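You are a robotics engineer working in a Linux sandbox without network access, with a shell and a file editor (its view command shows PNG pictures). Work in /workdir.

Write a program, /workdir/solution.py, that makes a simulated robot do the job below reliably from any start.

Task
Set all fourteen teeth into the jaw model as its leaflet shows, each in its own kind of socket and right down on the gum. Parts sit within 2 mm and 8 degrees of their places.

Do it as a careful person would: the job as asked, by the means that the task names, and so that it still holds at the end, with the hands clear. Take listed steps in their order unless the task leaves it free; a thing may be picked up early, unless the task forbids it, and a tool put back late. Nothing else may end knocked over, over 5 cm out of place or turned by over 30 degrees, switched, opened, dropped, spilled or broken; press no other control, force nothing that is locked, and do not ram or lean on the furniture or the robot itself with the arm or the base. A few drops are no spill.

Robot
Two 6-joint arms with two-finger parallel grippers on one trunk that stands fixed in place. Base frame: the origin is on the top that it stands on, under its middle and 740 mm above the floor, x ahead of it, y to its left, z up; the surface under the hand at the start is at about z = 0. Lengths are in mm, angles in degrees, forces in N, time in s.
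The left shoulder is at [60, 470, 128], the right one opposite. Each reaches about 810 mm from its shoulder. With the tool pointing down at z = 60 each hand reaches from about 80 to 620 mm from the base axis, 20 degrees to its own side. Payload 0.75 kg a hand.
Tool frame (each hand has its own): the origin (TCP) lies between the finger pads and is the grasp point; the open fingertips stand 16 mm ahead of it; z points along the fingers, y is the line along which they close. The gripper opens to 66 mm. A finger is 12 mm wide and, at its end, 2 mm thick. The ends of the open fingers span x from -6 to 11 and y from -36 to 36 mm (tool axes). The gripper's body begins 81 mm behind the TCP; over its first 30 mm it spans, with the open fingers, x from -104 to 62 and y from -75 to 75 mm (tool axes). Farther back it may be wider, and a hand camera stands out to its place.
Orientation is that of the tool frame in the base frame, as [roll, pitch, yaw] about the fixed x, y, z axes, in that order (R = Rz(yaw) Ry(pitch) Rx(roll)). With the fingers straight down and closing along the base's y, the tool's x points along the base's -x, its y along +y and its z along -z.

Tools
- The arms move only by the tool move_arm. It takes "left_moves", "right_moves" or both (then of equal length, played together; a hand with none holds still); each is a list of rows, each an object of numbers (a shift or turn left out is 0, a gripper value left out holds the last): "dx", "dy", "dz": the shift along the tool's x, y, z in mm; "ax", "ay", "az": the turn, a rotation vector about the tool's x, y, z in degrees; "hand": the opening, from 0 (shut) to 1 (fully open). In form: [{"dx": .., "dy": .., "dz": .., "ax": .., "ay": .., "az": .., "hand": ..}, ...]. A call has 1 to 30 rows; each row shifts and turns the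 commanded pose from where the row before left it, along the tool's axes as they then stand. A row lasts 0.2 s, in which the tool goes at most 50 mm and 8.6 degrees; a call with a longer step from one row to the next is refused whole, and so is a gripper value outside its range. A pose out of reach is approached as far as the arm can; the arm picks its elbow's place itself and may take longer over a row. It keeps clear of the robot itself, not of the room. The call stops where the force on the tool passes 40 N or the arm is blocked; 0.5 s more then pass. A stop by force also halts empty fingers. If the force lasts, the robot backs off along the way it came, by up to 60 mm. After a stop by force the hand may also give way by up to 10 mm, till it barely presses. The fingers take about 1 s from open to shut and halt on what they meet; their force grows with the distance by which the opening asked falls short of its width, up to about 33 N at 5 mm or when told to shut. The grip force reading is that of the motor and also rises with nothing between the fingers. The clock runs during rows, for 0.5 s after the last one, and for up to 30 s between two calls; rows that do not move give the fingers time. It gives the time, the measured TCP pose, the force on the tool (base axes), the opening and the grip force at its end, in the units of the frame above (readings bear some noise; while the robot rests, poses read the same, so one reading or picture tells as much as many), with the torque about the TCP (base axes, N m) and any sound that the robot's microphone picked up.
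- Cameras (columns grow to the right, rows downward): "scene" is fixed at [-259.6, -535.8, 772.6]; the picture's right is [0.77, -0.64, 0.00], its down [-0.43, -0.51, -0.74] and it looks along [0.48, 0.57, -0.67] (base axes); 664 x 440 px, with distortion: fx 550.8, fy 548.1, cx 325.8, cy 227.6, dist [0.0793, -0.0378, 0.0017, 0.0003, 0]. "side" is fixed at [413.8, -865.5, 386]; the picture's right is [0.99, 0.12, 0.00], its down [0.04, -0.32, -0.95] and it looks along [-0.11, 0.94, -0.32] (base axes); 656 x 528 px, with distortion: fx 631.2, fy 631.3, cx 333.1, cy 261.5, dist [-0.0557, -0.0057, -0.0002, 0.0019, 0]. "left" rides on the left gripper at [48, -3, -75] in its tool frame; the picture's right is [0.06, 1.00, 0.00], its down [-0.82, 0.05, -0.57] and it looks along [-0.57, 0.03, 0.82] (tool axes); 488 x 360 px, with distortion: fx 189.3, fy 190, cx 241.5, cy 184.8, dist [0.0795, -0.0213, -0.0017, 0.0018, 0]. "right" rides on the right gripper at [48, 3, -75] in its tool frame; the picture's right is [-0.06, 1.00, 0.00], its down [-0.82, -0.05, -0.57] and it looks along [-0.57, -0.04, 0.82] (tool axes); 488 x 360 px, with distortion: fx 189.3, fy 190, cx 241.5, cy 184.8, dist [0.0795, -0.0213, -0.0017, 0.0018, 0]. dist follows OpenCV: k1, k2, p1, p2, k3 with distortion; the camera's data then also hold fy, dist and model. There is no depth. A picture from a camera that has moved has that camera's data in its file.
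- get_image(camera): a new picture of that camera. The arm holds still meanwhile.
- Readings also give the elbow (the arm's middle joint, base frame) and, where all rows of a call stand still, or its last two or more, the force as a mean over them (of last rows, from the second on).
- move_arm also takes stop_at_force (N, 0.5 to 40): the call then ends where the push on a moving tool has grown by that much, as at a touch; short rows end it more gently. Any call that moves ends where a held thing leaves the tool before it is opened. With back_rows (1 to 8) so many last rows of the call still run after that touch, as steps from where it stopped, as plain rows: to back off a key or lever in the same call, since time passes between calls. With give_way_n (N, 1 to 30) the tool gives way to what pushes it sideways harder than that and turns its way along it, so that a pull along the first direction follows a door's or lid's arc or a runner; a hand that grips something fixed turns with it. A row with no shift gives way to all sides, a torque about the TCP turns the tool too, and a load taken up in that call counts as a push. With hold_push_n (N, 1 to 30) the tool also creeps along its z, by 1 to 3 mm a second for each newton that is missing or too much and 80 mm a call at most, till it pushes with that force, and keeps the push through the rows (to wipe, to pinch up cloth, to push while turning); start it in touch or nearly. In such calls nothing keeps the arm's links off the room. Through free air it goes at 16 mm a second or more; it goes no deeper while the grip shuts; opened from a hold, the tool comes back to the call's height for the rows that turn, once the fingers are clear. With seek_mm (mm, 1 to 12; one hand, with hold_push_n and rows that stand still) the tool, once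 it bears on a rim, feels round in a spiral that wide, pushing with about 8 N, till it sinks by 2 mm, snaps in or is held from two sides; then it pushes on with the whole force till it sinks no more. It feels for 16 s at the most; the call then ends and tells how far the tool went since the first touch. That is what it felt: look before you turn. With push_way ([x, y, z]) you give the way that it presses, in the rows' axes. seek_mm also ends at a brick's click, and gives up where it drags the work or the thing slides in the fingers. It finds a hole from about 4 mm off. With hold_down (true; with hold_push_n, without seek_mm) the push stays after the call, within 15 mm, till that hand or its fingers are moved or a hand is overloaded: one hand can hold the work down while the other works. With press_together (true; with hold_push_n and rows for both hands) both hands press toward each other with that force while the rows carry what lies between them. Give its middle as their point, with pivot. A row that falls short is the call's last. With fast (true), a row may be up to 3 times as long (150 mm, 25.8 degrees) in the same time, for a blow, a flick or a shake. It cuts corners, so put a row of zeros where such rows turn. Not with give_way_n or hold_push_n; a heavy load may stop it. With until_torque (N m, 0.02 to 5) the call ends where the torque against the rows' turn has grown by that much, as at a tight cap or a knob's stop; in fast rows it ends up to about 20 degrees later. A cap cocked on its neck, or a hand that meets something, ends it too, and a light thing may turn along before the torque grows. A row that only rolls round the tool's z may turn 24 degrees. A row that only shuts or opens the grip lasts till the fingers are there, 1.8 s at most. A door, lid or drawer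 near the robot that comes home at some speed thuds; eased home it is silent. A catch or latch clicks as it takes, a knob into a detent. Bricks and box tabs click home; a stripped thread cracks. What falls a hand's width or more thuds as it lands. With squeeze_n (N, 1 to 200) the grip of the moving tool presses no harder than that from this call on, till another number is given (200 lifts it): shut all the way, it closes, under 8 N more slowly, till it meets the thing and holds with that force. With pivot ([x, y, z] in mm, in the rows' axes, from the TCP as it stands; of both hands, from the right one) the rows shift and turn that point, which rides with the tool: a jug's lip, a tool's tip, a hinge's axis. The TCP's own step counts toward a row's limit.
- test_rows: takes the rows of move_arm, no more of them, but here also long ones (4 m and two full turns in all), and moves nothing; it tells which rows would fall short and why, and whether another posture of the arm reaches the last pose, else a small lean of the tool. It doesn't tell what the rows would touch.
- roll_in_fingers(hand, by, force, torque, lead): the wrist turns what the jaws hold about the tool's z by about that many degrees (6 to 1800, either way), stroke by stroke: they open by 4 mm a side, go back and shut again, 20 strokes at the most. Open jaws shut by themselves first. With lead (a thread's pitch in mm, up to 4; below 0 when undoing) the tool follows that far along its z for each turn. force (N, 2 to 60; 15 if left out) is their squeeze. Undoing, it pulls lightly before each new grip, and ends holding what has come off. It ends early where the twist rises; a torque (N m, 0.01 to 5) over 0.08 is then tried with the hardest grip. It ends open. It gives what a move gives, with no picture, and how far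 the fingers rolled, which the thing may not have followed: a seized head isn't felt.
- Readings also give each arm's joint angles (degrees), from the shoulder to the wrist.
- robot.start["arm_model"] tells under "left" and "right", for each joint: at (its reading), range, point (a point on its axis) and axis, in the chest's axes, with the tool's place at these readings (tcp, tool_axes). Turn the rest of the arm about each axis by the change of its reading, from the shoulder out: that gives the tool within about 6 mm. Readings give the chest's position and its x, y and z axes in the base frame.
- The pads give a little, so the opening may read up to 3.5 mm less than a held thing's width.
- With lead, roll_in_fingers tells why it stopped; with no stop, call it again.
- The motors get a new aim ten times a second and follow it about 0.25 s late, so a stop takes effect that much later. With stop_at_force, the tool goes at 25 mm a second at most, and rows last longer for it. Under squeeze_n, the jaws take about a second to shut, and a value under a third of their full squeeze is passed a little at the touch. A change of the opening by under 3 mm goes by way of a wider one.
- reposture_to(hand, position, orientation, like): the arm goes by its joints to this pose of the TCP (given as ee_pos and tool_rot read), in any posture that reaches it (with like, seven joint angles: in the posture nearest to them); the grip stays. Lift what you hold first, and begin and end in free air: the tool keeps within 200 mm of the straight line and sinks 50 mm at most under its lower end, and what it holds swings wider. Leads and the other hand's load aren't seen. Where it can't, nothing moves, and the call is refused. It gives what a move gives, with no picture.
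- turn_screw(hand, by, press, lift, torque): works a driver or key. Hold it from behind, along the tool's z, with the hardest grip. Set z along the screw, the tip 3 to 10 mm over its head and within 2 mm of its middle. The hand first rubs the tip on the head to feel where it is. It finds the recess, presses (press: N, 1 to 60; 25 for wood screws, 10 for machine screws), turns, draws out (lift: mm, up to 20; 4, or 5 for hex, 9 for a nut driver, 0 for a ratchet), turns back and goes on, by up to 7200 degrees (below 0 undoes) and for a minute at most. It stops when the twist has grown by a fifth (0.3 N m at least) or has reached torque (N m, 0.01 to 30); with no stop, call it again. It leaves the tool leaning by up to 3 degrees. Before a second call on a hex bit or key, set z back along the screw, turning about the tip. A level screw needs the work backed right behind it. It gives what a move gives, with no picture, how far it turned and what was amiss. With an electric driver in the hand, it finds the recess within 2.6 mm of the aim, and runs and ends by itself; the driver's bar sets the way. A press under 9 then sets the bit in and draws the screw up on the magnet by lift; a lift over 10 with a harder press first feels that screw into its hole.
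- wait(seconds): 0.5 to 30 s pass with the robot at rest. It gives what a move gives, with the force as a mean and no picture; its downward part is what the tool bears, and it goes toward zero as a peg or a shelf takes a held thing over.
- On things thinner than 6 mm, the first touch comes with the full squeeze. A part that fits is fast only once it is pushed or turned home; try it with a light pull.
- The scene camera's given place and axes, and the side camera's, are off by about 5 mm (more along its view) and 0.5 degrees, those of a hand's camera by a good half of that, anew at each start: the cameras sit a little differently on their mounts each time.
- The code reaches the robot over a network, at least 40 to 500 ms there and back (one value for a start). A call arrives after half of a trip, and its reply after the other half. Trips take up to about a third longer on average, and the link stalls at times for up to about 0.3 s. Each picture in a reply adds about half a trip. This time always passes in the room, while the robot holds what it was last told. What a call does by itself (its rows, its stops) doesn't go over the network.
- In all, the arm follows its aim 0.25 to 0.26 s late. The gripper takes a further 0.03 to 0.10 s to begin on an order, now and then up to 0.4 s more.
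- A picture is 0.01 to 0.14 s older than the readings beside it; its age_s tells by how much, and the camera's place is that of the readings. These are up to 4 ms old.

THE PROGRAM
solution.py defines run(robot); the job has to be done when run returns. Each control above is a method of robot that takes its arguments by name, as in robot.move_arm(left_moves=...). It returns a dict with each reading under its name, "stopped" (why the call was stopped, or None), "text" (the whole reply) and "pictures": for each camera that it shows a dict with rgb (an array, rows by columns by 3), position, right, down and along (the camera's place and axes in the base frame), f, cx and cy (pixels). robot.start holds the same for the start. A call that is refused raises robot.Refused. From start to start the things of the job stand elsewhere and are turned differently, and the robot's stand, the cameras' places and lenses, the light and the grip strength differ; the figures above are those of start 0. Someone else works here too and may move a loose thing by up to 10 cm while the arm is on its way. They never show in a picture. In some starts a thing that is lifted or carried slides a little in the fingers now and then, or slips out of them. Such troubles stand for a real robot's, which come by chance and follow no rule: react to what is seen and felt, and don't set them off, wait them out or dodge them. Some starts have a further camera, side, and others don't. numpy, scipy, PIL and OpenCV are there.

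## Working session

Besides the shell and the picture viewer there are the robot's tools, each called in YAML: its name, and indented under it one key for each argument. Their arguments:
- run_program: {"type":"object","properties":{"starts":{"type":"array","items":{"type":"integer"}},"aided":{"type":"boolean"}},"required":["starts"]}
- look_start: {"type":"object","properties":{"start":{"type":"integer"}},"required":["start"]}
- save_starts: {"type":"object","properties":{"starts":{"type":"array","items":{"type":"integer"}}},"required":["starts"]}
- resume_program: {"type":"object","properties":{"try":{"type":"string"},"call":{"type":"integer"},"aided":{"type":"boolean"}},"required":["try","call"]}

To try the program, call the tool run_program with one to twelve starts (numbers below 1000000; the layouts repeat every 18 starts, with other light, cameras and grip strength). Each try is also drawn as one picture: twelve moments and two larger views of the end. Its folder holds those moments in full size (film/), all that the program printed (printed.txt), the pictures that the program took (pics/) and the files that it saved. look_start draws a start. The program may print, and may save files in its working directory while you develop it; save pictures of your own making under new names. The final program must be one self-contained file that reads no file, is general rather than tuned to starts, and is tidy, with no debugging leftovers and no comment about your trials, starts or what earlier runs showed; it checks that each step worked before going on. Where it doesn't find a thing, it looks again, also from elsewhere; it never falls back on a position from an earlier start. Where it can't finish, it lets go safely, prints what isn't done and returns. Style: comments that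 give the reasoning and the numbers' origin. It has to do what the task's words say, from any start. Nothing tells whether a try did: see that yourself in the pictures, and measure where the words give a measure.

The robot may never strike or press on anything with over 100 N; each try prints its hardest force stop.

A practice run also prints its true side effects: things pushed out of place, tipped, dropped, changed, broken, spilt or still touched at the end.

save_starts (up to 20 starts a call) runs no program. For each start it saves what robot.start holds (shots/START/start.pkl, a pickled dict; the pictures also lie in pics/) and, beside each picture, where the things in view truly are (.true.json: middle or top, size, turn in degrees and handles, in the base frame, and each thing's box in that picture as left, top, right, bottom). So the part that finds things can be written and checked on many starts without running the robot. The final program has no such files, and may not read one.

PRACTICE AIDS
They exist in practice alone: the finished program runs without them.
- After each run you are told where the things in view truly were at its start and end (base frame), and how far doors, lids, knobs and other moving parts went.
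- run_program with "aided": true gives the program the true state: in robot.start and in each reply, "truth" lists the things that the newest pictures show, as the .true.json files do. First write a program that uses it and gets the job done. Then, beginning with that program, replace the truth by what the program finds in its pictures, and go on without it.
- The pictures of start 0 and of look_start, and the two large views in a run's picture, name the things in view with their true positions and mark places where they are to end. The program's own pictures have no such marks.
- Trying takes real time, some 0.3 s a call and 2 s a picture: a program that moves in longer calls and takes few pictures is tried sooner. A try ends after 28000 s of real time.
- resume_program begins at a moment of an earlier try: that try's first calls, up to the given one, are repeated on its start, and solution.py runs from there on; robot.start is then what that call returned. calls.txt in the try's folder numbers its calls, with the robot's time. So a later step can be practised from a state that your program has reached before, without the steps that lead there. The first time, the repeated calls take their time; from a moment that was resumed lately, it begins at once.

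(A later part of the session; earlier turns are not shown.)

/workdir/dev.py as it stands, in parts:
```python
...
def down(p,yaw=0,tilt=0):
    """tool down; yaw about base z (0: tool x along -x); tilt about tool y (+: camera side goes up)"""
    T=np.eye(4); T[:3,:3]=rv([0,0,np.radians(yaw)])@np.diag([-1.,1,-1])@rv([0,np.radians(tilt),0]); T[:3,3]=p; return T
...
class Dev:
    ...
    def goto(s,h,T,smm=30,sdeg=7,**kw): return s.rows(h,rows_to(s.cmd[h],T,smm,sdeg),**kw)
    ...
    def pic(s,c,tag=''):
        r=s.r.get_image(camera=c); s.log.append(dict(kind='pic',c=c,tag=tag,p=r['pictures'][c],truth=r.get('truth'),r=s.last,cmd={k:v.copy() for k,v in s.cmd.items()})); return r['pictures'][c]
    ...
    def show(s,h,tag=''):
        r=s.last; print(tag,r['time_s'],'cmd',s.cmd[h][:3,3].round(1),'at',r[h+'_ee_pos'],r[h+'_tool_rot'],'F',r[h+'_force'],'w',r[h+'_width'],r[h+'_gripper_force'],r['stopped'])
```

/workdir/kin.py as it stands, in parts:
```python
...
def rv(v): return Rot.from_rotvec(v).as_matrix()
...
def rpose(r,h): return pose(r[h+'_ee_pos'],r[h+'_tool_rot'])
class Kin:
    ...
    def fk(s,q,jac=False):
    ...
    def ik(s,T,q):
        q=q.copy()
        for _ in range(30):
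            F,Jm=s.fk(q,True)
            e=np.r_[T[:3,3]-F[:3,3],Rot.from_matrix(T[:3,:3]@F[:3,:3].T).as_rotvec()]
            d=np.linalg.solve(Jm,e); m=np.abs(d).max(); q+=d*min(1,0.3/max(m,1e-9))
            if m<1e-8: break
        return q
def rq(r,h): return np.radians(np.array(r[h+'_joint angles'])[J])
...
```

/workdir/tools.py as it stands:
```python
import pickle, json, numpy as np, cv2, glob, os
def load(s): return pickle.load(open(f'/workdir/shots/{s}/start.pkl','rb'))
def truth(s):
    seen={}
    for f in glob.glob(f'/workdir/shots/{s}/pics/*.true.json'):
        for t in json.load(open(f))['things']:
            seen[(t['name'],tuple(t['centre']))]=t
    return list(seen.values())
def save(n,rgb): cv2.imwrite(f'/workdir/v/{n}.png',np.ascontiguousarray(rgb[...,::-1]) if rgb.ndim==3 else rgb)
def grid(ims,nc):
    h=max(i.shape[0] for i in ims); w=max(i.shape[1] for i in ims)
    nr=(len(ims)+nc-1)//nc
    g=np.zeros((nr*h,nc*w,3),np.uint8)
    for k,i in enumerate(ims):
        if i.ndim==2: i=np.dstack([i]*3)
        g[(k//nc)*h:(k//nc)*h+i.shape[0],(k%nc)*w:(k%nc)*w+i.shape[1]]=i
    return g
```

View /workdir/v/a.png

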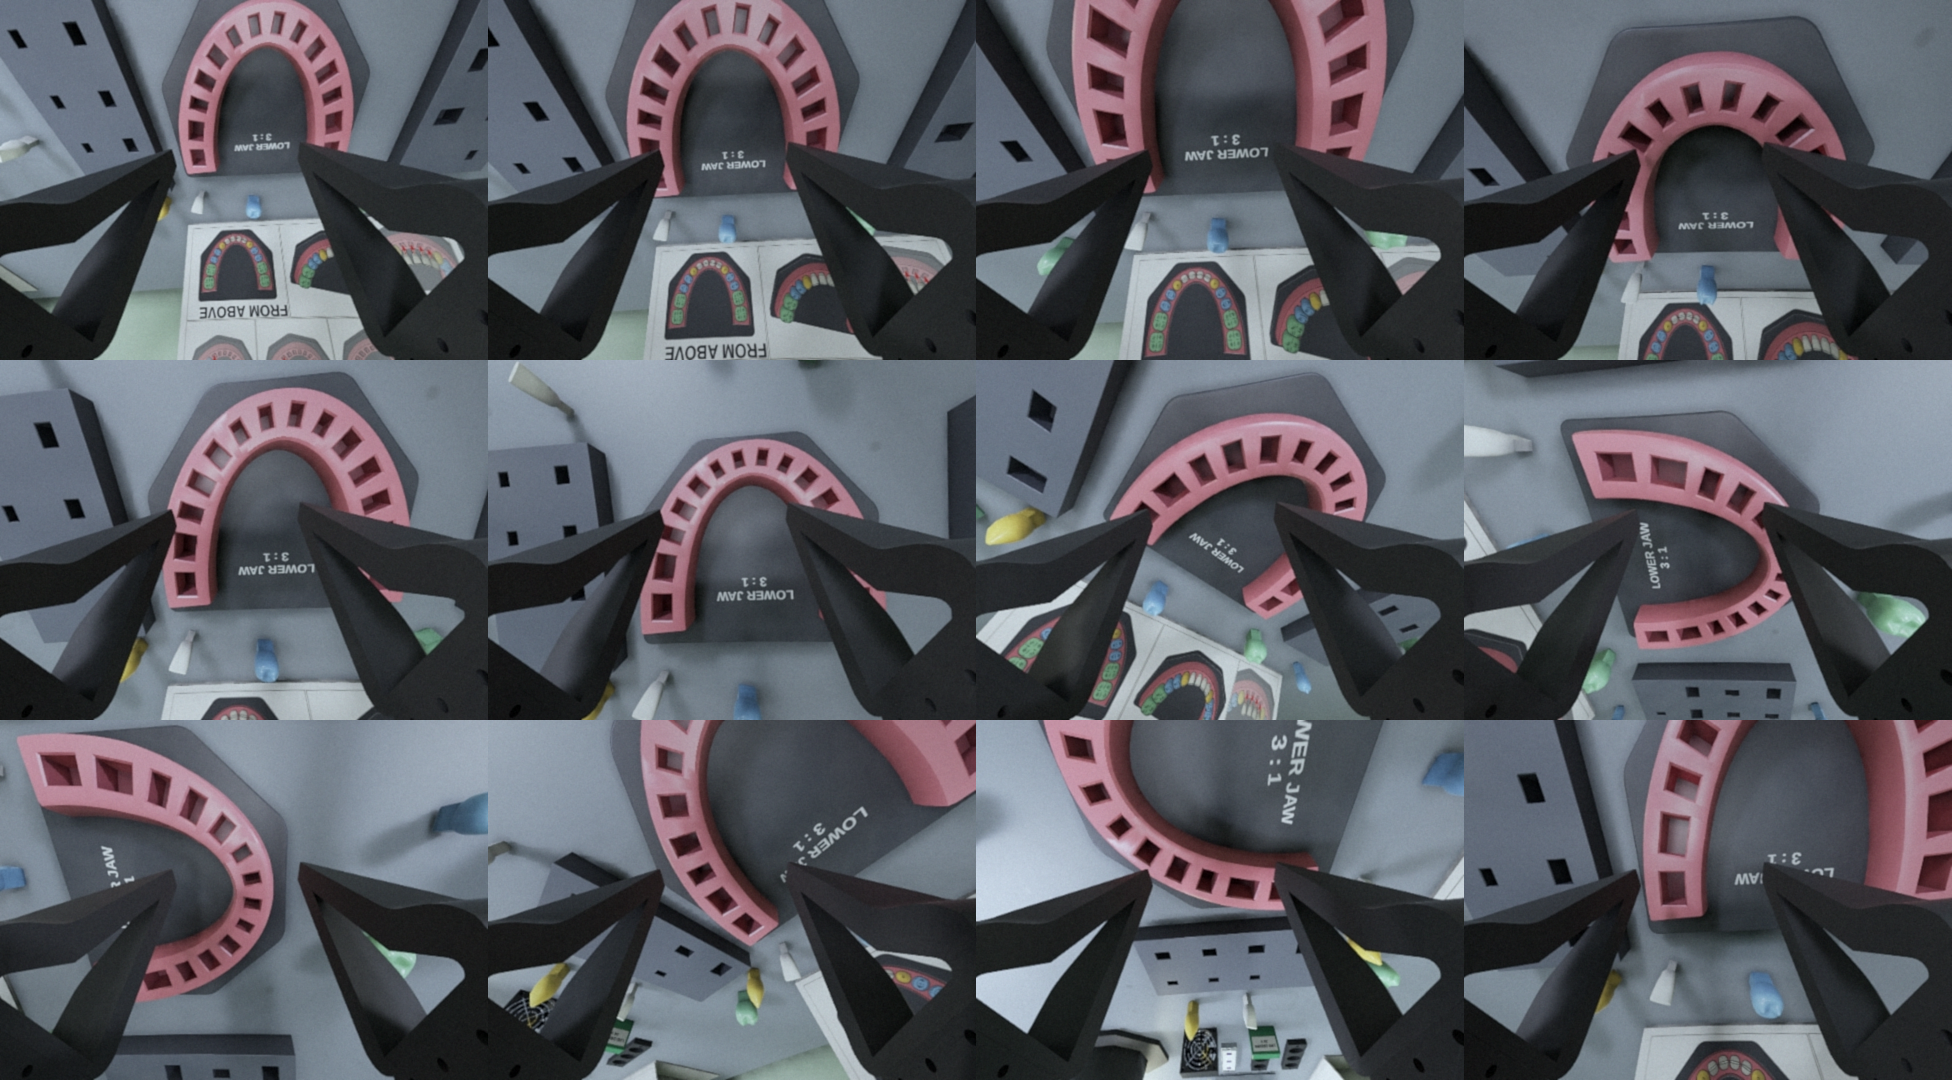

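View /workdir/v/b.png

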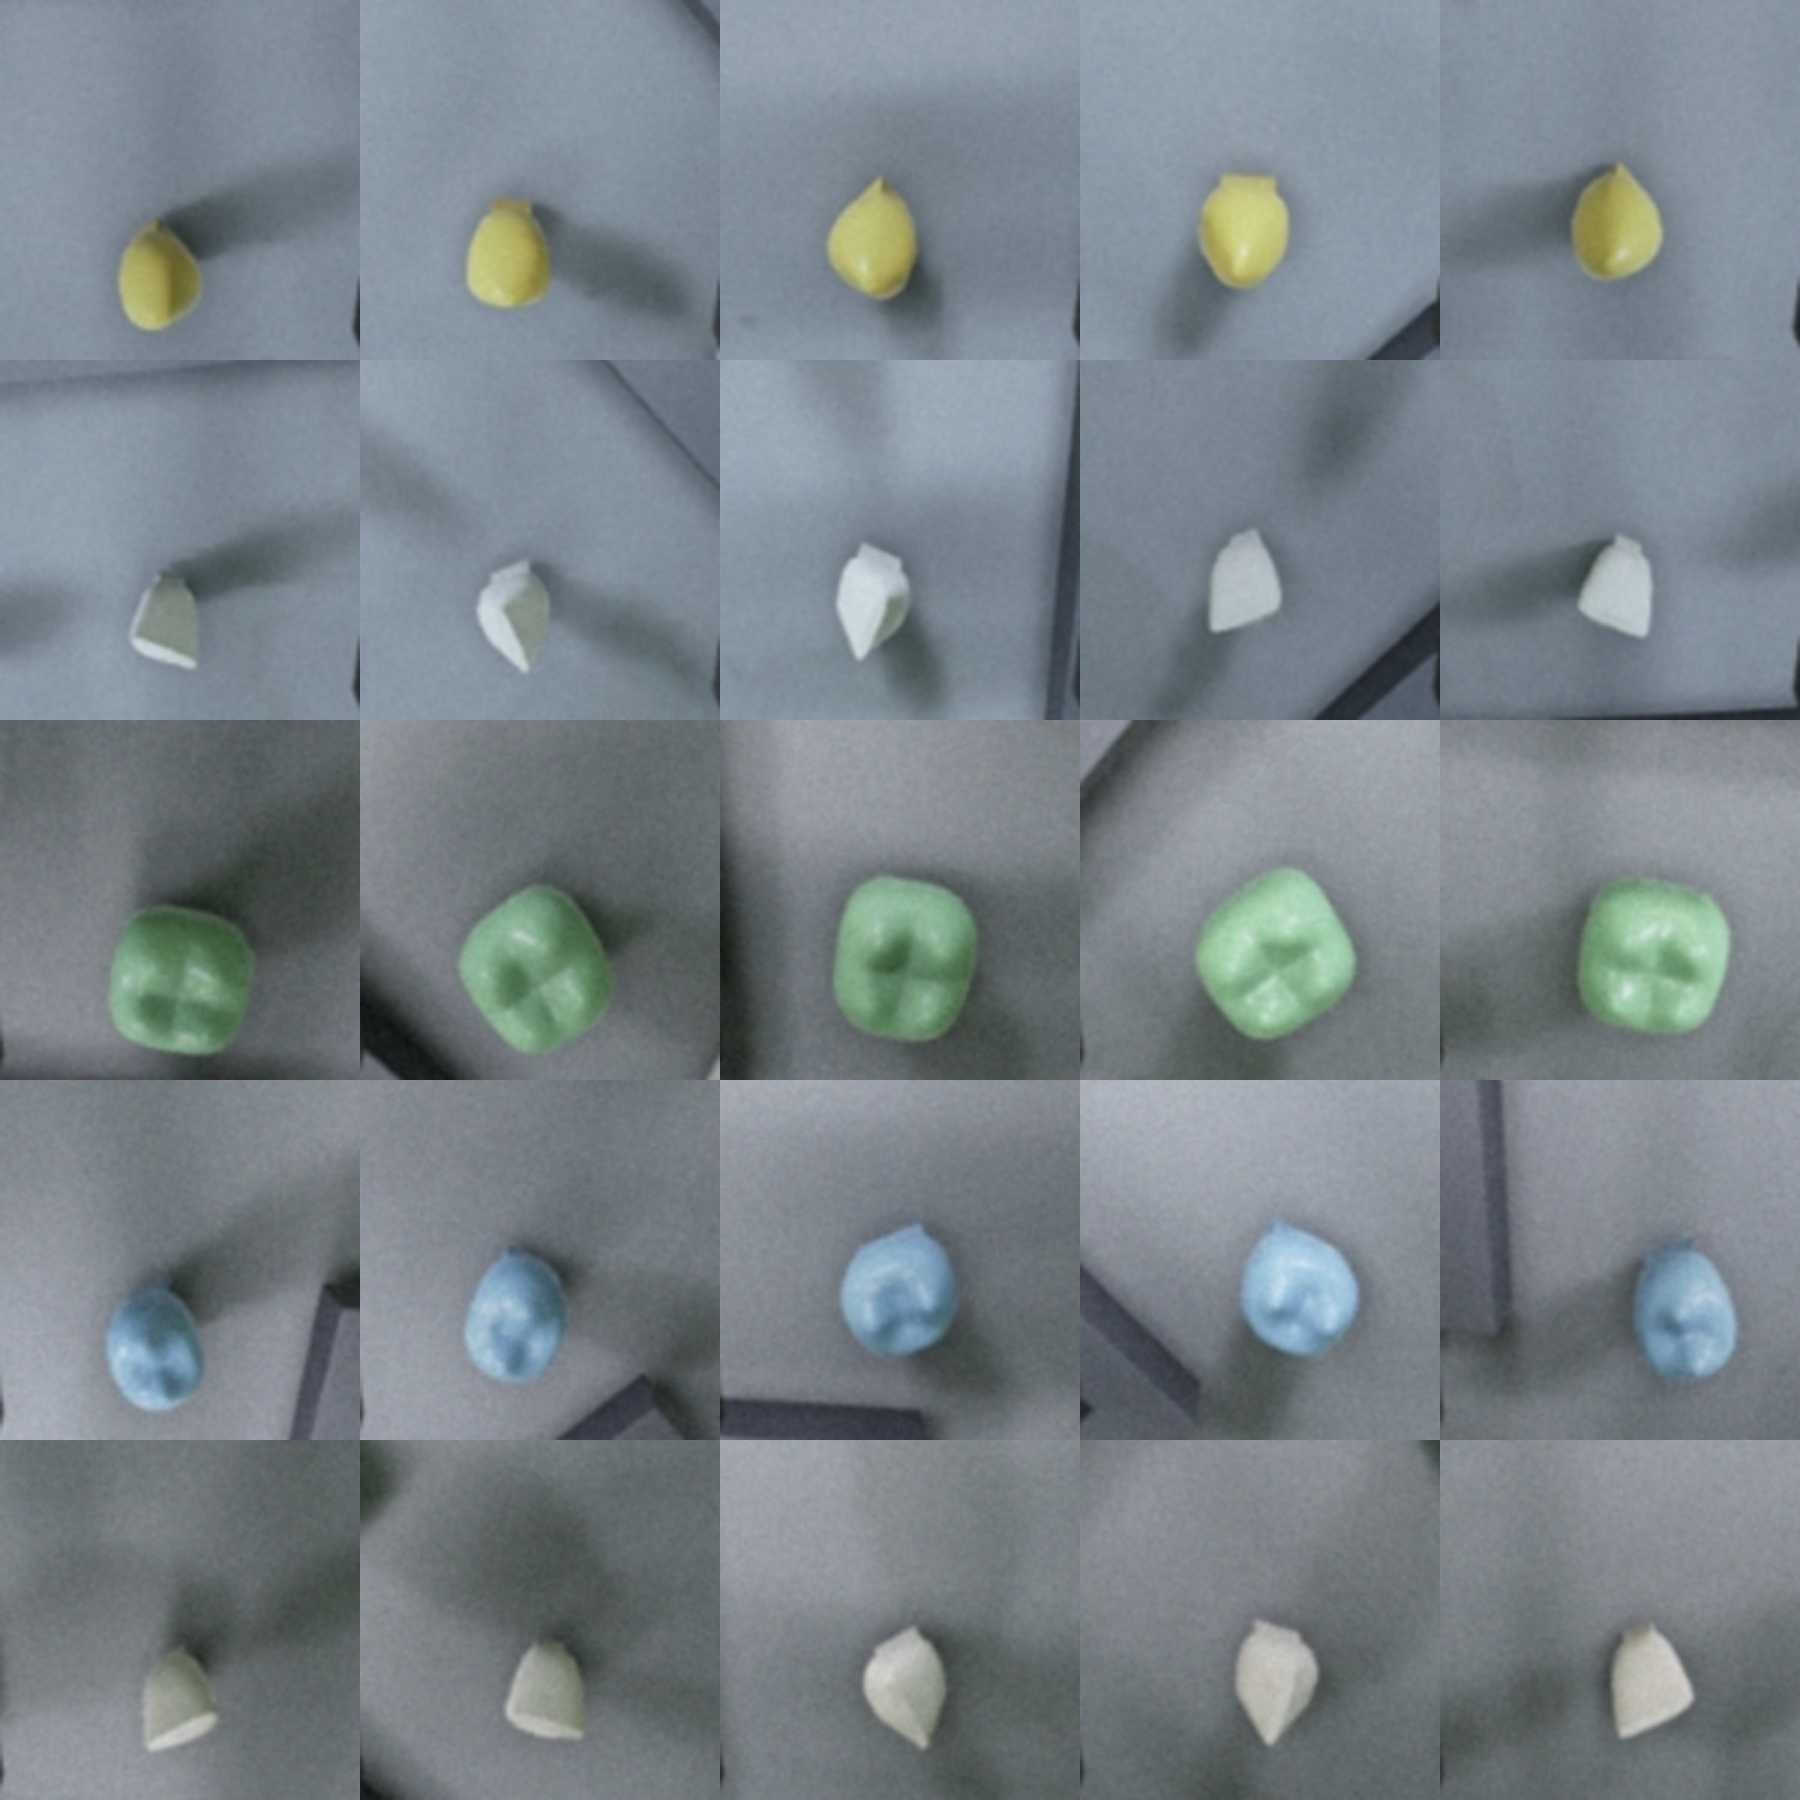

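```bash
cd /workdir; cat >> tools.py <<'E'
from kin import *
def camT(p):
    T=np.eye(4); T[:3,:3]=Rot.from_matrix(np.array([p['right'],p['down'],p['along']]).T).as_matrix(); T[:3,3]=p['position']; return T
def proj(p,T,X):
    c=(X-T[:3,3])@T[:3,:3]; z=np.maximum(c[...,2],1e-3); x=c[...,0]/z; y=c[...,1]/z; k1,k2,p1,p2,_=p['dist']
    r2=np.minimum(x*x+y*y,3.2); k=1+k1*r2+k2*r2*r2
    return np.stack([p['f']*(x*k+2*p1*x*y+p2*(r2+2*x*x))+p['cx'],p['fy']*(y*k+p1*(r2+2*y*y)+2*p2*x*y)+p['cy']],-1)
def rays(p,T,uv):
    K=np.array([[p['f'],0,p['cx']],[0,p['fy'],p['cy']],[0,0,1]])
    n=cv2.undistortPointsIter(np.array(uv,float).reshape(-1,1,2),K,np.array(p['dist'],float),None,None,(3,50,1e-9)).reshape(-1,2)
    return np.c_[n,np.ones(len(n))]@T[:3,:3].T
def onplane(p,T,uv,z):
    d=rays(p,T,uv); return T[:3,3]+d*((z-T[2,3])/d[:,2])[:,None]
def zrot(yaw,p=(0,0,0)):
    T=np.eye(4); T[:3,:3]=rv([0,0,np.radians(yaw)]); T[:3,3]=p; return T
def rect(p,T,z,x0,x1,y0,y1,s):
    X,Y=np.meshgrid(np.arange(x0,x1,1/s),np.arange(y1,y0,-1/s))
    uv=proj(p,T,np.dstack([X,Y,np.full_like(X,z)])).astype(np.float32)
    return cv2.remap(p['rgb'],uv[...,0],uv[...,1],cv2.INTER_CUBIC)
E
python3 -c "
from tools import *
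L=pickle.load(open('runs/004_start4/log.pkl','rb'))
P=[e for e in L if e['kind']=='pic' and e['tag']=='jaw']
Jw=zrot(-92,(304,-8,0))
ims=[]
for i in (1,4,7,11):
    p=P[i]['p']; T=np.linalg.inv(Jw)@camT(p)
    im=rect(p,T,37,-110,110,-100,100,4).copy()
    for g in range(-100,101,20):
        cv2.line(im,((g+110)*4,0),((g+110)*4,12),(255,255,0),1); cv2.putText(im,str(g),((g+110)*4,22),0,.4,(255,255,0))
        cv2.line(im,(0,(100-g)*4),(12,(100-g)*4),(255,255,0),1); cv2.putText(im,str(g),(12,(100-g)*4),0,.4,(255,255,0))
    ims.append(im)
save('a',grid(ims,2))
"
```

```text
(no output)
```

View /workdir/v/a.png

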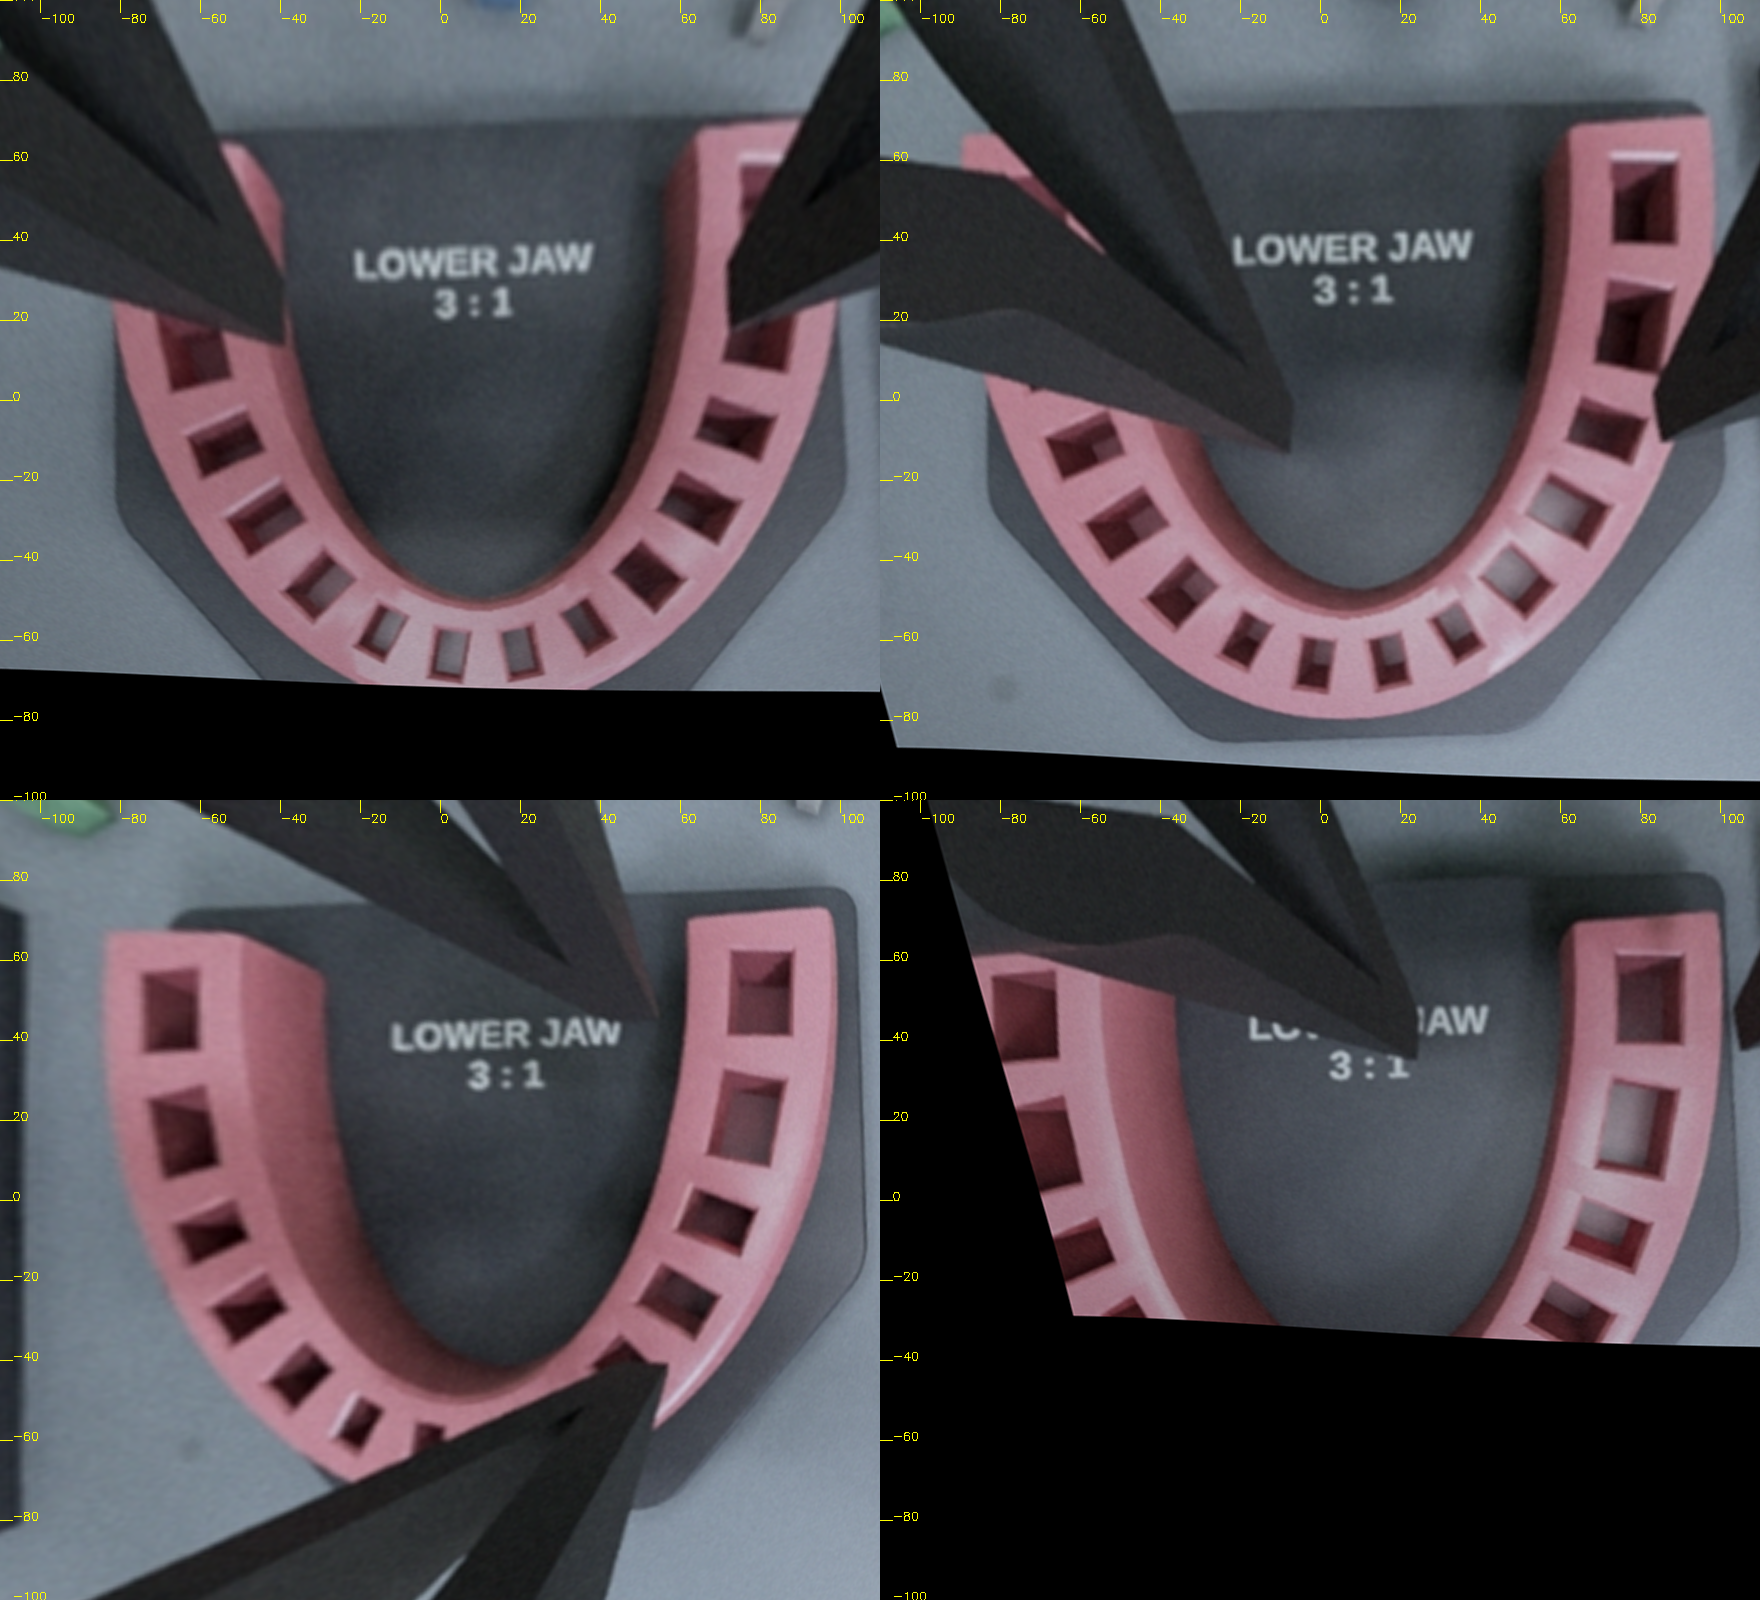

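```bash
cd /workdir; cat > solution.py <<'E'
import sys; sys.path.insert(0,'/workdir')
from dev import *
def run(robot):
    D=Dev(robot)
    try:
        D.goto('left',down([250,400,220]))
        h='right'; K=D.K[h]
        D.goto(h,down((300,-70,90))); q=K.ik(D.cmd[h],rq(D.last,h))
        for j in range(6):
            for s in [1]*7+[-1]*12+[1]*5:
                q[j]+=np.radians(0.1*s); D.goto(h,K.fk(q)); D.log[-1]['tag']='joint'
        for rep in range(2):
          for d in [(0,0,-6),(0,0,-6),(0,0,-6),(1,0,-2),(0,1,-2),(-1,0,-2),(0,-1,-2),(0,0,-6),(0,0,10),(0,0,22)]:
            T=D.cmd[h].copy(); T[:3,3]+=d; D.goto(h,T,smm=5 if rep==0 else 1.5); D.log[-1]['tag']='cart'
        def orbit(h,name,x,y,yaws):
            D.goto(h,down((x,y,130),yaws[0],0))
            for yaw in yaws:
                c=np.array([np.cos(np.radians(yaw)),np.sin(np.radians(yaw)),0])
                D.goto(h,down(np.array([x,y,66])+5*c,yaw,-48)); D.show(h); D.pic(h,name)
            D.goto(h,down((x,y,130),yaws[-1],-30)); D.goto(h,down((x,y,150),0,0))
        orbit(h,'can',246,-303,[-10,15,40,65,90,115]) 
        orbit(h,'inc',172,-168,[35,57,80,102,125,147])
        D.goto(h,down((250,-400,200),0))
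        h='left'
        orbit(h,'mol',302,306,[15,-6,-28,-51,-73,-96])
        orbit(h,'pre',169,249,[-20,-42,-65,-87,-110,-132])
        orbit(h,'inc',367,323,[33,10,-12,-35,-57,-80])
    finally: D.save()
E
```

```text
(no output)
```

run_program:
  starts: [4]
  aided: true

```text
start 4: the program ran to its end; ended at 211 s after 242 calls; force stops 0; side effects: none; picture: runs/005_start4/film.png
truly, at the start (base frame, mm): jaw model base middle [304.0, -8.0, 19.0], turned -92.0 degrees; incisor tooth middle [172.0, -168.0, 23.0], turned 146.0 degrees; incisor tooth middle [430.0, -104.0, 23.0], turned -112.0 degrees; canine tooth middle [246.0, -303.0, 25.0], turned 37.0 degrees; premolar tooth middle [169.0, 249.0, 21.0], turned -155.0 degrees; premolar tooth middle [461.0, 268.0, 21.0], turned 171.0 degrees; molar tooth middle [146.0, 52.0, 21.0], turned 160.0 degrees; molar tooth middle [302.0, 306.0, 21.0], turned 174.0 degrees; incisor tooth middle [328.0, -290.0, 23.0], turned 152.0 degrees; incisor tooth middle [367.0, 323.0, 23.0], turned 33.0 degrees; canine tooth middle [437.0, -161.0, 25.0], turned -62.0 degrees; premolar tooth middle [104.0, -41.0, 21.0], turned -8.0 degrees; premolar tooth middle [448.0, -24.0, 21.0], turned 169.0 degrees; molar tooth middle [468.0, -211.0, 21.0], turned -130.0 degrees; molar tooth middle [446.0, 139.0, 21.0], turned -156.0 degrees; tooth rack middle [310.0, -190.0, 11.0], turned -90.0 degrees
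truly, at the end (base frame, mm): jaw model base middle [304.0, -8.0, 19.0], turned -92.0 degrees; incisor tooth middle [172.0, -168.0, 23.0], turned 146.0 degrees; incisor tooth middle [430.0, -104.0, 23.0], turned -112.0 degrees; premolar tooth middle [169.0, 249.0, 21.0], turned -155.0 degrees; premolar tooth middle [461.0, 268.0, 21.0], turned 171.0 degrees; molar tooth middle [146.0, 52.0, 21.0], turned 160.0 degrees; molar tooth middle [302.0, 306.0, 21.0], turned 174.0 degrees; incisor tooth middle [367.0, 323.0, 23.0], turned 33.0 degrees; canine tooth middle [437.0, -161.0, 25.0], turned -62.0 degrees; premolar tooth middle [104.0, -41.0, 21.0], turned -8.0 degrees; premolar tooth middle [448.0, -24.0, 21.0], turned 169.0 degrees; molar tooth middle [468.0, -211.0, 21.0], turned -130.0 degrees; molar tooth middle [446.0, 139.0, 21.0], turned -156.0 degrees; tooth rack middle [310.0, 210.0, 11.0], turned -90.0 degrees; lens holder middle [428.0, -530.0, 5.0], turned -89.0 degrees; cooling fan middle [245.0, -405.0, 30.0], turned 0.0 degrees
w 66.0 0.1 None
 169.8 cmd [ 172.9 -163.1   66. ] at [243.1, -278.7, 97.4] [-179.1, 57.9, -133.2] F [0.6, -2.5, 3.3] w 66.0 0.1 None
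 170.8 cmd [ 171.  -163.1   66. ] at [242.5, -278.9, 96.5] [-178.8, 57.6, -132.8] F [1.4, 2.5, -1.8] w 66.0 0.1 None
 171.8 cmd [ 169.1 -163.9   66. ] at [241.4, -277.4, 96.9] [-179.0, 57.8, -132.4] F [0.1, 0.1, 1.3] w 66.0 0.0 None
 172.9 cmd [ 167.8 -165.3   66. ] at [240.8, -277.5, 96.4] [-179.0, 57.6, -132.5] F [-1.1, -1.1, 2.7] w 66.0 0.1 None
 181.5 cmd [306.8 307.3  66. ] at [309.3, 303.5, 70.0] [-177.8, 47.7, -163.1] F [0.5, 0.0, 3.2] w 66.0 0.0 None
 182.9 cmd [307.  305.5  66. ] at [308.6, 302.8, 66.2] [-179.6, 48.0, 174.8] F [3.0, -5.0, -3.0] w 66.0 0.1 None
 184.5 cmd [306.4 303.7  66. ] at [307.7, 301.4, 65.7] [-178.4, 48.3, 153.8] F [3.8, -5.8, -2.0] w 66.0 0.1 None
 186.1 cmd [305.1 302.1  66. ] at [307.7, 301.8, 66.2] [178.6, 48.4, 144.4] F [3.4, -6.9, -4.4] w 66.0 0.0 None
 187.1 cmd [303.5 301.2  66. ] at [307.2, 301.7, 66.0] [178.8, 48.2, 144.7] F [5.3, -3.3, -5.3] w 66.0 0.1 None
 188.1 cmd [301.5 301.   66. ] at [307.0, 301.7, 65.9] [178.8, 48.2, 144.7] F [4.1, -3.1, -5.0] w 66.0 0.0 None
 192.8 cmd [173.7 247.3  66. ] at [299.6, 290.8, 96.3] [179.7, 54.7, 143.3] F [0.0, 0.8, 4.4] w 66.0 0.1 None
 193.8 cmd [172.7 245.7  66. ] at [299.4, 291.1, 95.8] [178.8, 54.7, 142.4] F [0.5, 0.7, 4.1] w 66.0 0.0 None
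 194.8 cmd [171.1 244.5  66. ] at [297.9, 290.4, 95.3] [179.0, 54.7, 142.6] F [1.7, -0.4, 1.3] w 66.0 0.0 None
 195.8 cmd [169.3 244.   66. ] at [297.1, 289.5, 95.2] [178.4, 54.9, 141.3] F [0.1, -0.5, 3.4] w 66.0 0.1 None
 196.8 cmd [167.3 244.3  66. ] at [296.8, 289.2, 95.1] [178.3, 54.9, 141.3] F [0.5, 0.1, 1.9] w 66.0 0.1 None
 197.8 cmd [165.7 245.3  66. ] at [296.4, 288.6, 95.0] [179.0, 54.9, 142.0] F [-0.2, 0.8, 2.6] w 66.0 0.0 None
 203.1 cmd [371.2 325.7  66. ] at [364.9, 269.2, 167.4] [-164.0, 58.8, 166.0] F [1.1, 0.7, 3.4] w 66.0 0.1 None
 204.2 cmd [371.9 323.9  66. ] at [364.8, 269.3, 167.2] [-165.5, 59.1, 164.0] F [2.1, -0.7, -0.2] w 66.0 0.1 None
 205.2 cmd [371.9 322.   66. ] at [364.7, 269.4, 166.8] [-166.0, 59.1, 163.3] F [1.2, -1.2, 0.0] w 66.0 0.0 None
 206.2 cmd [371.1 320.1  66. ] at [364.6, 269.9, 166.3] [-166.9, 59.1, 162.4] F [2.4, -1.8, 0.6] w 66.0 0.1 None
 207.4 cmd [369.7 318.8  66. ] at [363.3, 270.5, 164.2] [-168.8, 58.8, 160.0] F [2.3, -1.8, 0.8] w 66.0 0.1 None
 208.4 cmd [367.9 318.1  66. ] at [362.7, 270.3, 163.1] [-169.6, 58.6, 159.0] F [2.3, -2.4, -0.6] w 66.0 0.0 None
```

```bash
cd /workdir; python3 -c "
from tools import *
np.set_printoptions(precision=2,suppress=True,linewidth=200)
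L=pickle.load(open('runs/005_start4/log.pkl','rb'))
K=Kin(L[0]['r'],'right'); qp=None
for e in L:
    if e.get('tag') in('joint','cart'):
        r=e['r']; q=rq(r,'right'); qc=K.ik(e['cmd'],q); M=rpose(r,'right'); 
        if qp is None: q00=qc; qp=qc; line=''
        if e['tag']=='joint':
            j=np.abs(qc-qp).argmax() if np.abs(qc-qp).max()>1e-5 else 0
            line+=f'{np.degrees(qc-q00)[j]:.1f}:{np.degrees(K.ik(M,q)-qc)[j]:.2f} '
            if line.count(':')==24: print(j,line); line=''
        else: print('dq',np.degrees(qc-qp),'err',np.degrees(K.ik(M,q)-qc),M[:3,3]-e['cmd'][:3,3],r['right_force'],r['time_s'])
        qp=qc
n=0
for e in L:
    if e['kind']=='move' and not e.get('tag'):
        r=e['r'];h=e['h']; base={'stopped','text','time_s','truth','pictures','chest position','chest axes'}
        ex={k:v for k,v in r.items() if k not in base and not k.startswith(('left_','right_')) and 'allow' not in k}
        if n<14: print(h,r[h+'_joint angles'],ex)
        n+=1
"
```

```text
0 0.0:0.15 0.1:0.05 0.2:-0.04 0.3:-0.14 0.4:-0.04 0.5:-0.04 0.6:-0.07 0.5:0.04 0.4:0.14 0.3:0.22 0.2:0.02 0.1:0.12 0.0:0.09 -0.1:0.11 -0.2:0.07 -0.3:0.17 -0.4:0.10 -0.5:0.13 -0.6:0.14 -0.5:0.03 -0.4:-0.07 -0.3:-0.17 -0.2:-0.27 -0.1:-0.18 
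1 0.1:-0.08 0.2:-0.21 0.3:-0.32 0.4:-0.36 0.5:-0.46 0.6:-0.53 0.7:-0.63 0.6:-0.44 0.5:-0.34 0.4:-0.16 0.3:-0.07 0.2:0.02 0.1:0.07 -0.0:0.19 -0.1:0.29 -0.2:0.37 -0.3:0.47 -0.4:0.57 -0.5:0.68 -0.4:0.59 -0.3:0.44 -0.2:0.34 -0.1:0.25 -0.0:0.16 
2 0.1:-0.16 0.2:-0.28 0.3:-0.29 0.4:-0.39 0.5:-0.49 0.6:-0.43 0.7:-0.43 0.6:-0.34 0.5:-0.29 0.4:-0.19 0.3:-0.09 0.2:-0.03 0.1:-0.00 0.0:0.07 -0.1:-0.02 -0.2:0.03 -0.3:-0.04 -0.4:0.01 -0.5:0.08 -0.4:0.02 -0.3:-0.09 -0.2:-0.25 -0.1:-0.07 0.0:-0.14 
3 0.1:-0.21 0.2:-0.31 0.3:-0.23 0.4:-0.33 0.5:-0.43 0.6:-0.53 0.7:-0.14 0.6:-0.04 0.5:0.06 0.4:-0.13 0.3:-0.03 0.2:0.07 0.1:0.17 0.0:0.27 -0.1:0.03 -0.2:0.13 -0.3:0.23 -0.4:0.33 -0.5:-0.32 -0.4:-0.42 -0.3:-0.38 -0.2:-0.39 -0.1:-0.11 0.0:-0.16 
4 0.1:0.12 0.2:-0.07 0.3:-0.17 0.4:0.21 0.5:0.10 0.6:-0.01 0.7:-0.11 0.6:-0.03 0.5:0.07 0.4:0.18 0.3:0.28 0.2:0.37 0.1:0.48 -0.0:0.58 -0.1:0.43 -0.2:0.53 -0.3:0.52 -0.4:0.65 -0.5:0.42 -0.4:0.35 -0.3:0.28 -0.2:0.16 -0.1:-0.04 0.0:-0.15 
5 0.1:-0.06 0.2:-0.17 0.3:0.13 0.4:-0.01 0.5:-0.12 0.6:-0.22 0.7:-0.32 0.6:-0.22 0.5:-0.05 0.4:0.05 0.3:0.15 0.2:0.24 0.1:0.17 0.0:0.24 -0.1:0.34 -0.2:0.44 -0.3:0.44 -0.4:0.34 -0.5:0.34 -0.4:0.24 -0.3:0.14 -0.2:0.11 -0.1:0.00 0.0:-0.08 
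dq [ 0.    0.35  0.63  0.   -0.98 -0.  ] err [-0.01 -0.27 -0.14 -0.07  0.13 -0.09] [0.5 0.2 2.9] [-0.7, -1.3, 1.6] 126.8
dq [ 0.    0.37  0.6   0.   -0.97 -0.  ] err [-0.03 -0.21 -0.69 -0.02  0.55 -0.13] [1.2 1.4 5.2] [0.8, 1.3, 3.0] 127.8
dq [ 0.    0.39  0.58  0.   -0.96 -0.  ] err [ 0.02 -0.34 -0.44 -0.07  0.5  -0.06] [0.5 0.7 4.9] [0.0, 0.7, 4.5] 128.8
dq [-0.11  0.23  0.03  0.   -0.26 -0.11] err [ 0.1  -0.2  -0.58 -0.04  0.64  0.01] [-0.1  1.2  4.5] [-0.6, 0.1, 3.1] 129.7
dq [ 0.06  0.29 -0.08  0.   -0.21  0.06] err [ 0.01 -0.28 -0.36 -0.    0.63 -0.09] [-0.1 -0.   4. ] [-1.3, -2.8, 1.5] 130.5
dq [ 0.11  0.04  0.34  0.   -0.38  0.1 ] err [-0.09 -0.29 -0.61 -0.02  0.54 -0.18] [1.5 1.  5.4] [-0.3, 1.4, 3.3] 131.3
dq [-0.06 -0.02  0.44  0.   -0.42 -0.06] err [-0.02 -0.14 -0.86 -0.02  0.65 -0.12] [1.5 2.  5.4] [1.2, 1.9, 3.7] 132.2
dq [ 0.    0.43  0.52  0.   -0.94 -0.  ] err [-0.05 -0.34 -0.5  -0.02  0.48 -0.04] [1.1 1.  5.2] [0.9, -0.2, 2.6] 133.2
dq [-0.   -0.7  -0.88 -0.    1.58  0.  ] err [-0.03  0.41  0.25 -0.   -0.07 -0.03] [-0.6 -1.4 -4.5] [-2.7, -5.1, -2.9] 134.2
dq [-0.   -1.37 -2.18 -0.    3.55  0.  ] err [-0.01  1.42 -0.15 -0.04  0.34 -0.01] [ -0.6  -1.4 -10.8] [0.2, 0.6, -5.3] 135.9
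dq [ 0.    0.35  0.63  0.   -0.98 -0.  ] err [-0.03  1.   -0.71 -0.02  0.52 -0.03] [ 0.8  0.7 -4.6] [5.8, 8.8, 0.6] 137.3
dq [ 0.    0.37  0.6   0.   -0.97 -0.  ] err [-0.03  0.61 -0.78  0.02  0.53 -0.04] [ 1.   1.3 -1.1] [2.1, 5.4, 1.2] 138.8
dq [ 0.    0.39  0.58  0.   -0.96 -0.  ] err [-0.02  0.3  -0.56 -0.02  0.48 -0.02] [0.7 0.7 0.3] [1.9, 4.3, 2.1] 140.2
dq [-0.11  0.23  0.03  0.   -0.26 -0.11] err [ 0.1   0.08 -0.56 -0.05  0.56  0.12] [-0.1  1.1  2.1] [-0.4, -0.5, 1.8] 141.2
dq [ 0.06  0.29 -0.08  0.   -0.21  0.06] err [ 0.03 -0.06 -0.43 -0.05  0.57  0.05] [0.1 0.3 2.6] [-1.9, -3.7, 2.6] 142.3
dq [ 0.11  0.04  0.34  0.   -0.38  0.1 ] err [-0.04 -0.09 -0.77 -0.07  0.58 -0.02] [1.6 1.5 4.5] [0.7, 1.3, 2.8] 143.3
dq [-0.06 -0.02  0.44  0.   -0.42 -0.06] err [-0.04 -0.03 -0.66  0.02  0.47 -0.05] [1.2 1.5 3.5] [0.9, 1.0, 2.9] 144.3
dq [ 0.    0.43  0.52  0.   -0.94 -0.  ] err [-0.   -0.38 -0.35 -0.07  0.45 -0.08] [0.6 0.5 4.8] [1.2, 1.9, 3.5] 145.8
dq [-0.   -0.7  -0.88 -0.    1.58  0.  ] err [ 0.01  0.38  0.04 -0.09  0.11  0.04] [-0.3 -1.  -3.3] [-3.3, -4.3, -2.4] 147.8
dq [-0.   -1.37 -2.18 -0.    3.55  0.  ] err [-0.06  1.54 -0.03 -0.04  0.1  -0.06] [ -0.2  -1.5 -12.4] [0.3, 1.1, -5.4] 151.4
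left [20.2, -29.5, 0.0, 119.5, 0.3, 89.7, 20.2] {}
right [59.3, 24.3, 0.0, 81.8, -0.2, 73.9, 59.1] {}
right [42.4, -16.3, 0.0, 126.7, 0.0, 69.3, 52.6] {}
right [76.7, -10.1, 0.0, 150.2, -62.1, 56.7, 131.5] {}
right [70.3, -21.3, 0.0, 161.2, -80.5, 38.7, 122.3] {}
right [45.8, -30.4, 0.0, 166.6, -134.8, 6.4, 139.4] {}
right [44.6, -30.5, 0.0, 166.8, -146.2, 5.3, 149.5] {'right hand out of reach, approached as far as the arm can': "row 1 (row 1: the arm can't take that pose from this posture; short by 1.0 mm and 6.0 degrees)"}
right [44.0, -30.6, 0.0, 166.8, -155.7, 4.9, 157.8] {'right hand out of reach, approached as far as the arm can': "row 1 (row 1: the arm can't take that pose from this posture; short by 1.0 mm and 6.0 degrees)"}
right [43.7, -30.5, 0.0, 166.9, -163.4, 4.6, 164.0] {'right hand out of reach, approached as far as the arm can': 'row 1 (row 1: joint 4, 6 at its end (1 is at the shoulder); short by 1.0 mm and 5.0 degrees)'}
right [39.9, -37.4, 0.0, 147.8, -174.6, -39.5, 174.4] {}
right [39.8, -37.4, 0.0, 147.6, -174.5, -39.9, 174.4] {'right hand out of reach, approached as far as the arm can': 'row 1 (row 1: joint 4, 6 at its end (1 is at the shoulder); short by 1.0 mm and 7.0 degrees)'}
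right [43.3, -37.8, 0.0, 148.4, -174.4, -39.3, 172.2] {'right hand out of reach, approached as far as the arm can': 'row 1 (row 1: joint 4, 6 at its end (1 is at the shoulder); short by 9.0 mm and 3.0 degrees)'}
right [46.5, -35.5, 0.0, 167.8, -175.0, 10.2, 172.9] {'right hand out of reach, approached as far as the arm can': 'row 5 (row 5: joint 4, 6 at its end (1 is at the shoulder); short by 11.0 mm and 8.0 degrees)'}
right [47.1, -35.2, 0.0, 168.0, -174.0, 10.9, 174.3] {'right hand out of reach, approached as far as the arm can': 'row 1 (row 1: joint 4, 6 at its end (1 is at the shoulder); short by 1.0 mm and 5.0 degrees)'}
```

```bash
cd /workdir; python3 -c "
from tools import *
L=pickle.load(open('runs/005_start4/log.pkl','rb'))
P=[e for e in L if e['kind']=='pic']
save('b',grid([P[i]['p']['rgb'][:200,120:360].repeat(2,0).repeat(2,1) for i in (0,1,2,6,12,13,14,15)],4))
"
```

```text
(no output)
```

View /workdir/v/b.png

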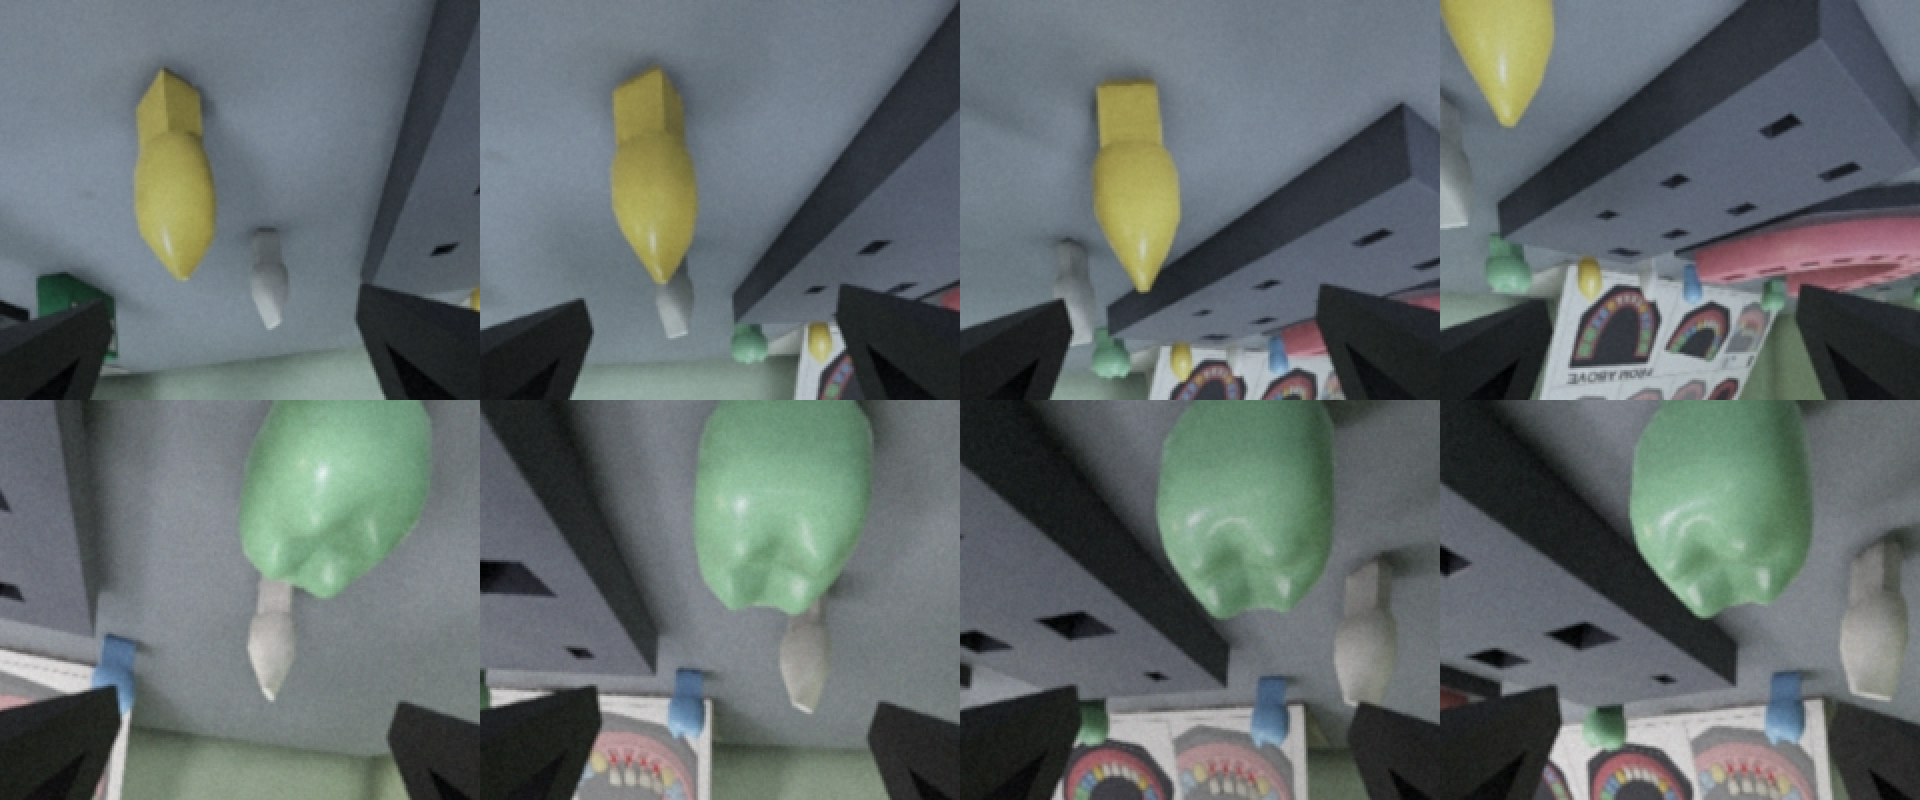

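```bash
cd /workdir; python3 -c "
from tools import *
ims=[]
for s in (1,2,5,7,11,14,16,10,13):
    p=load(s)['pictures']['scene']; T=camT(p)
    # columns: x from -100 to 750, rows: y from 550 down to -600
    im=rect(p,T,0,-100,750,-600,550,0.6).copy()
    for g in range(-100,751,100): cv2.line(im,(int((g+100)*.6),0),(int((g+100)*.6),700),(255,255,0) if g in(0,500) else (90,90,40),1)
    for g in range(-600,551,100): cv2.line(im,(0,int((550-g)*.6)),(600,int((550-g)*.6)),(255,255,0) if g==0 else (90,90,40),1)
    cv2.putText(im,str(s),(5,30),0,1,(255,0,0),2); ims.append(im)
save('a',grid(ims[:8],4))
"
```

```text
(no output)
```

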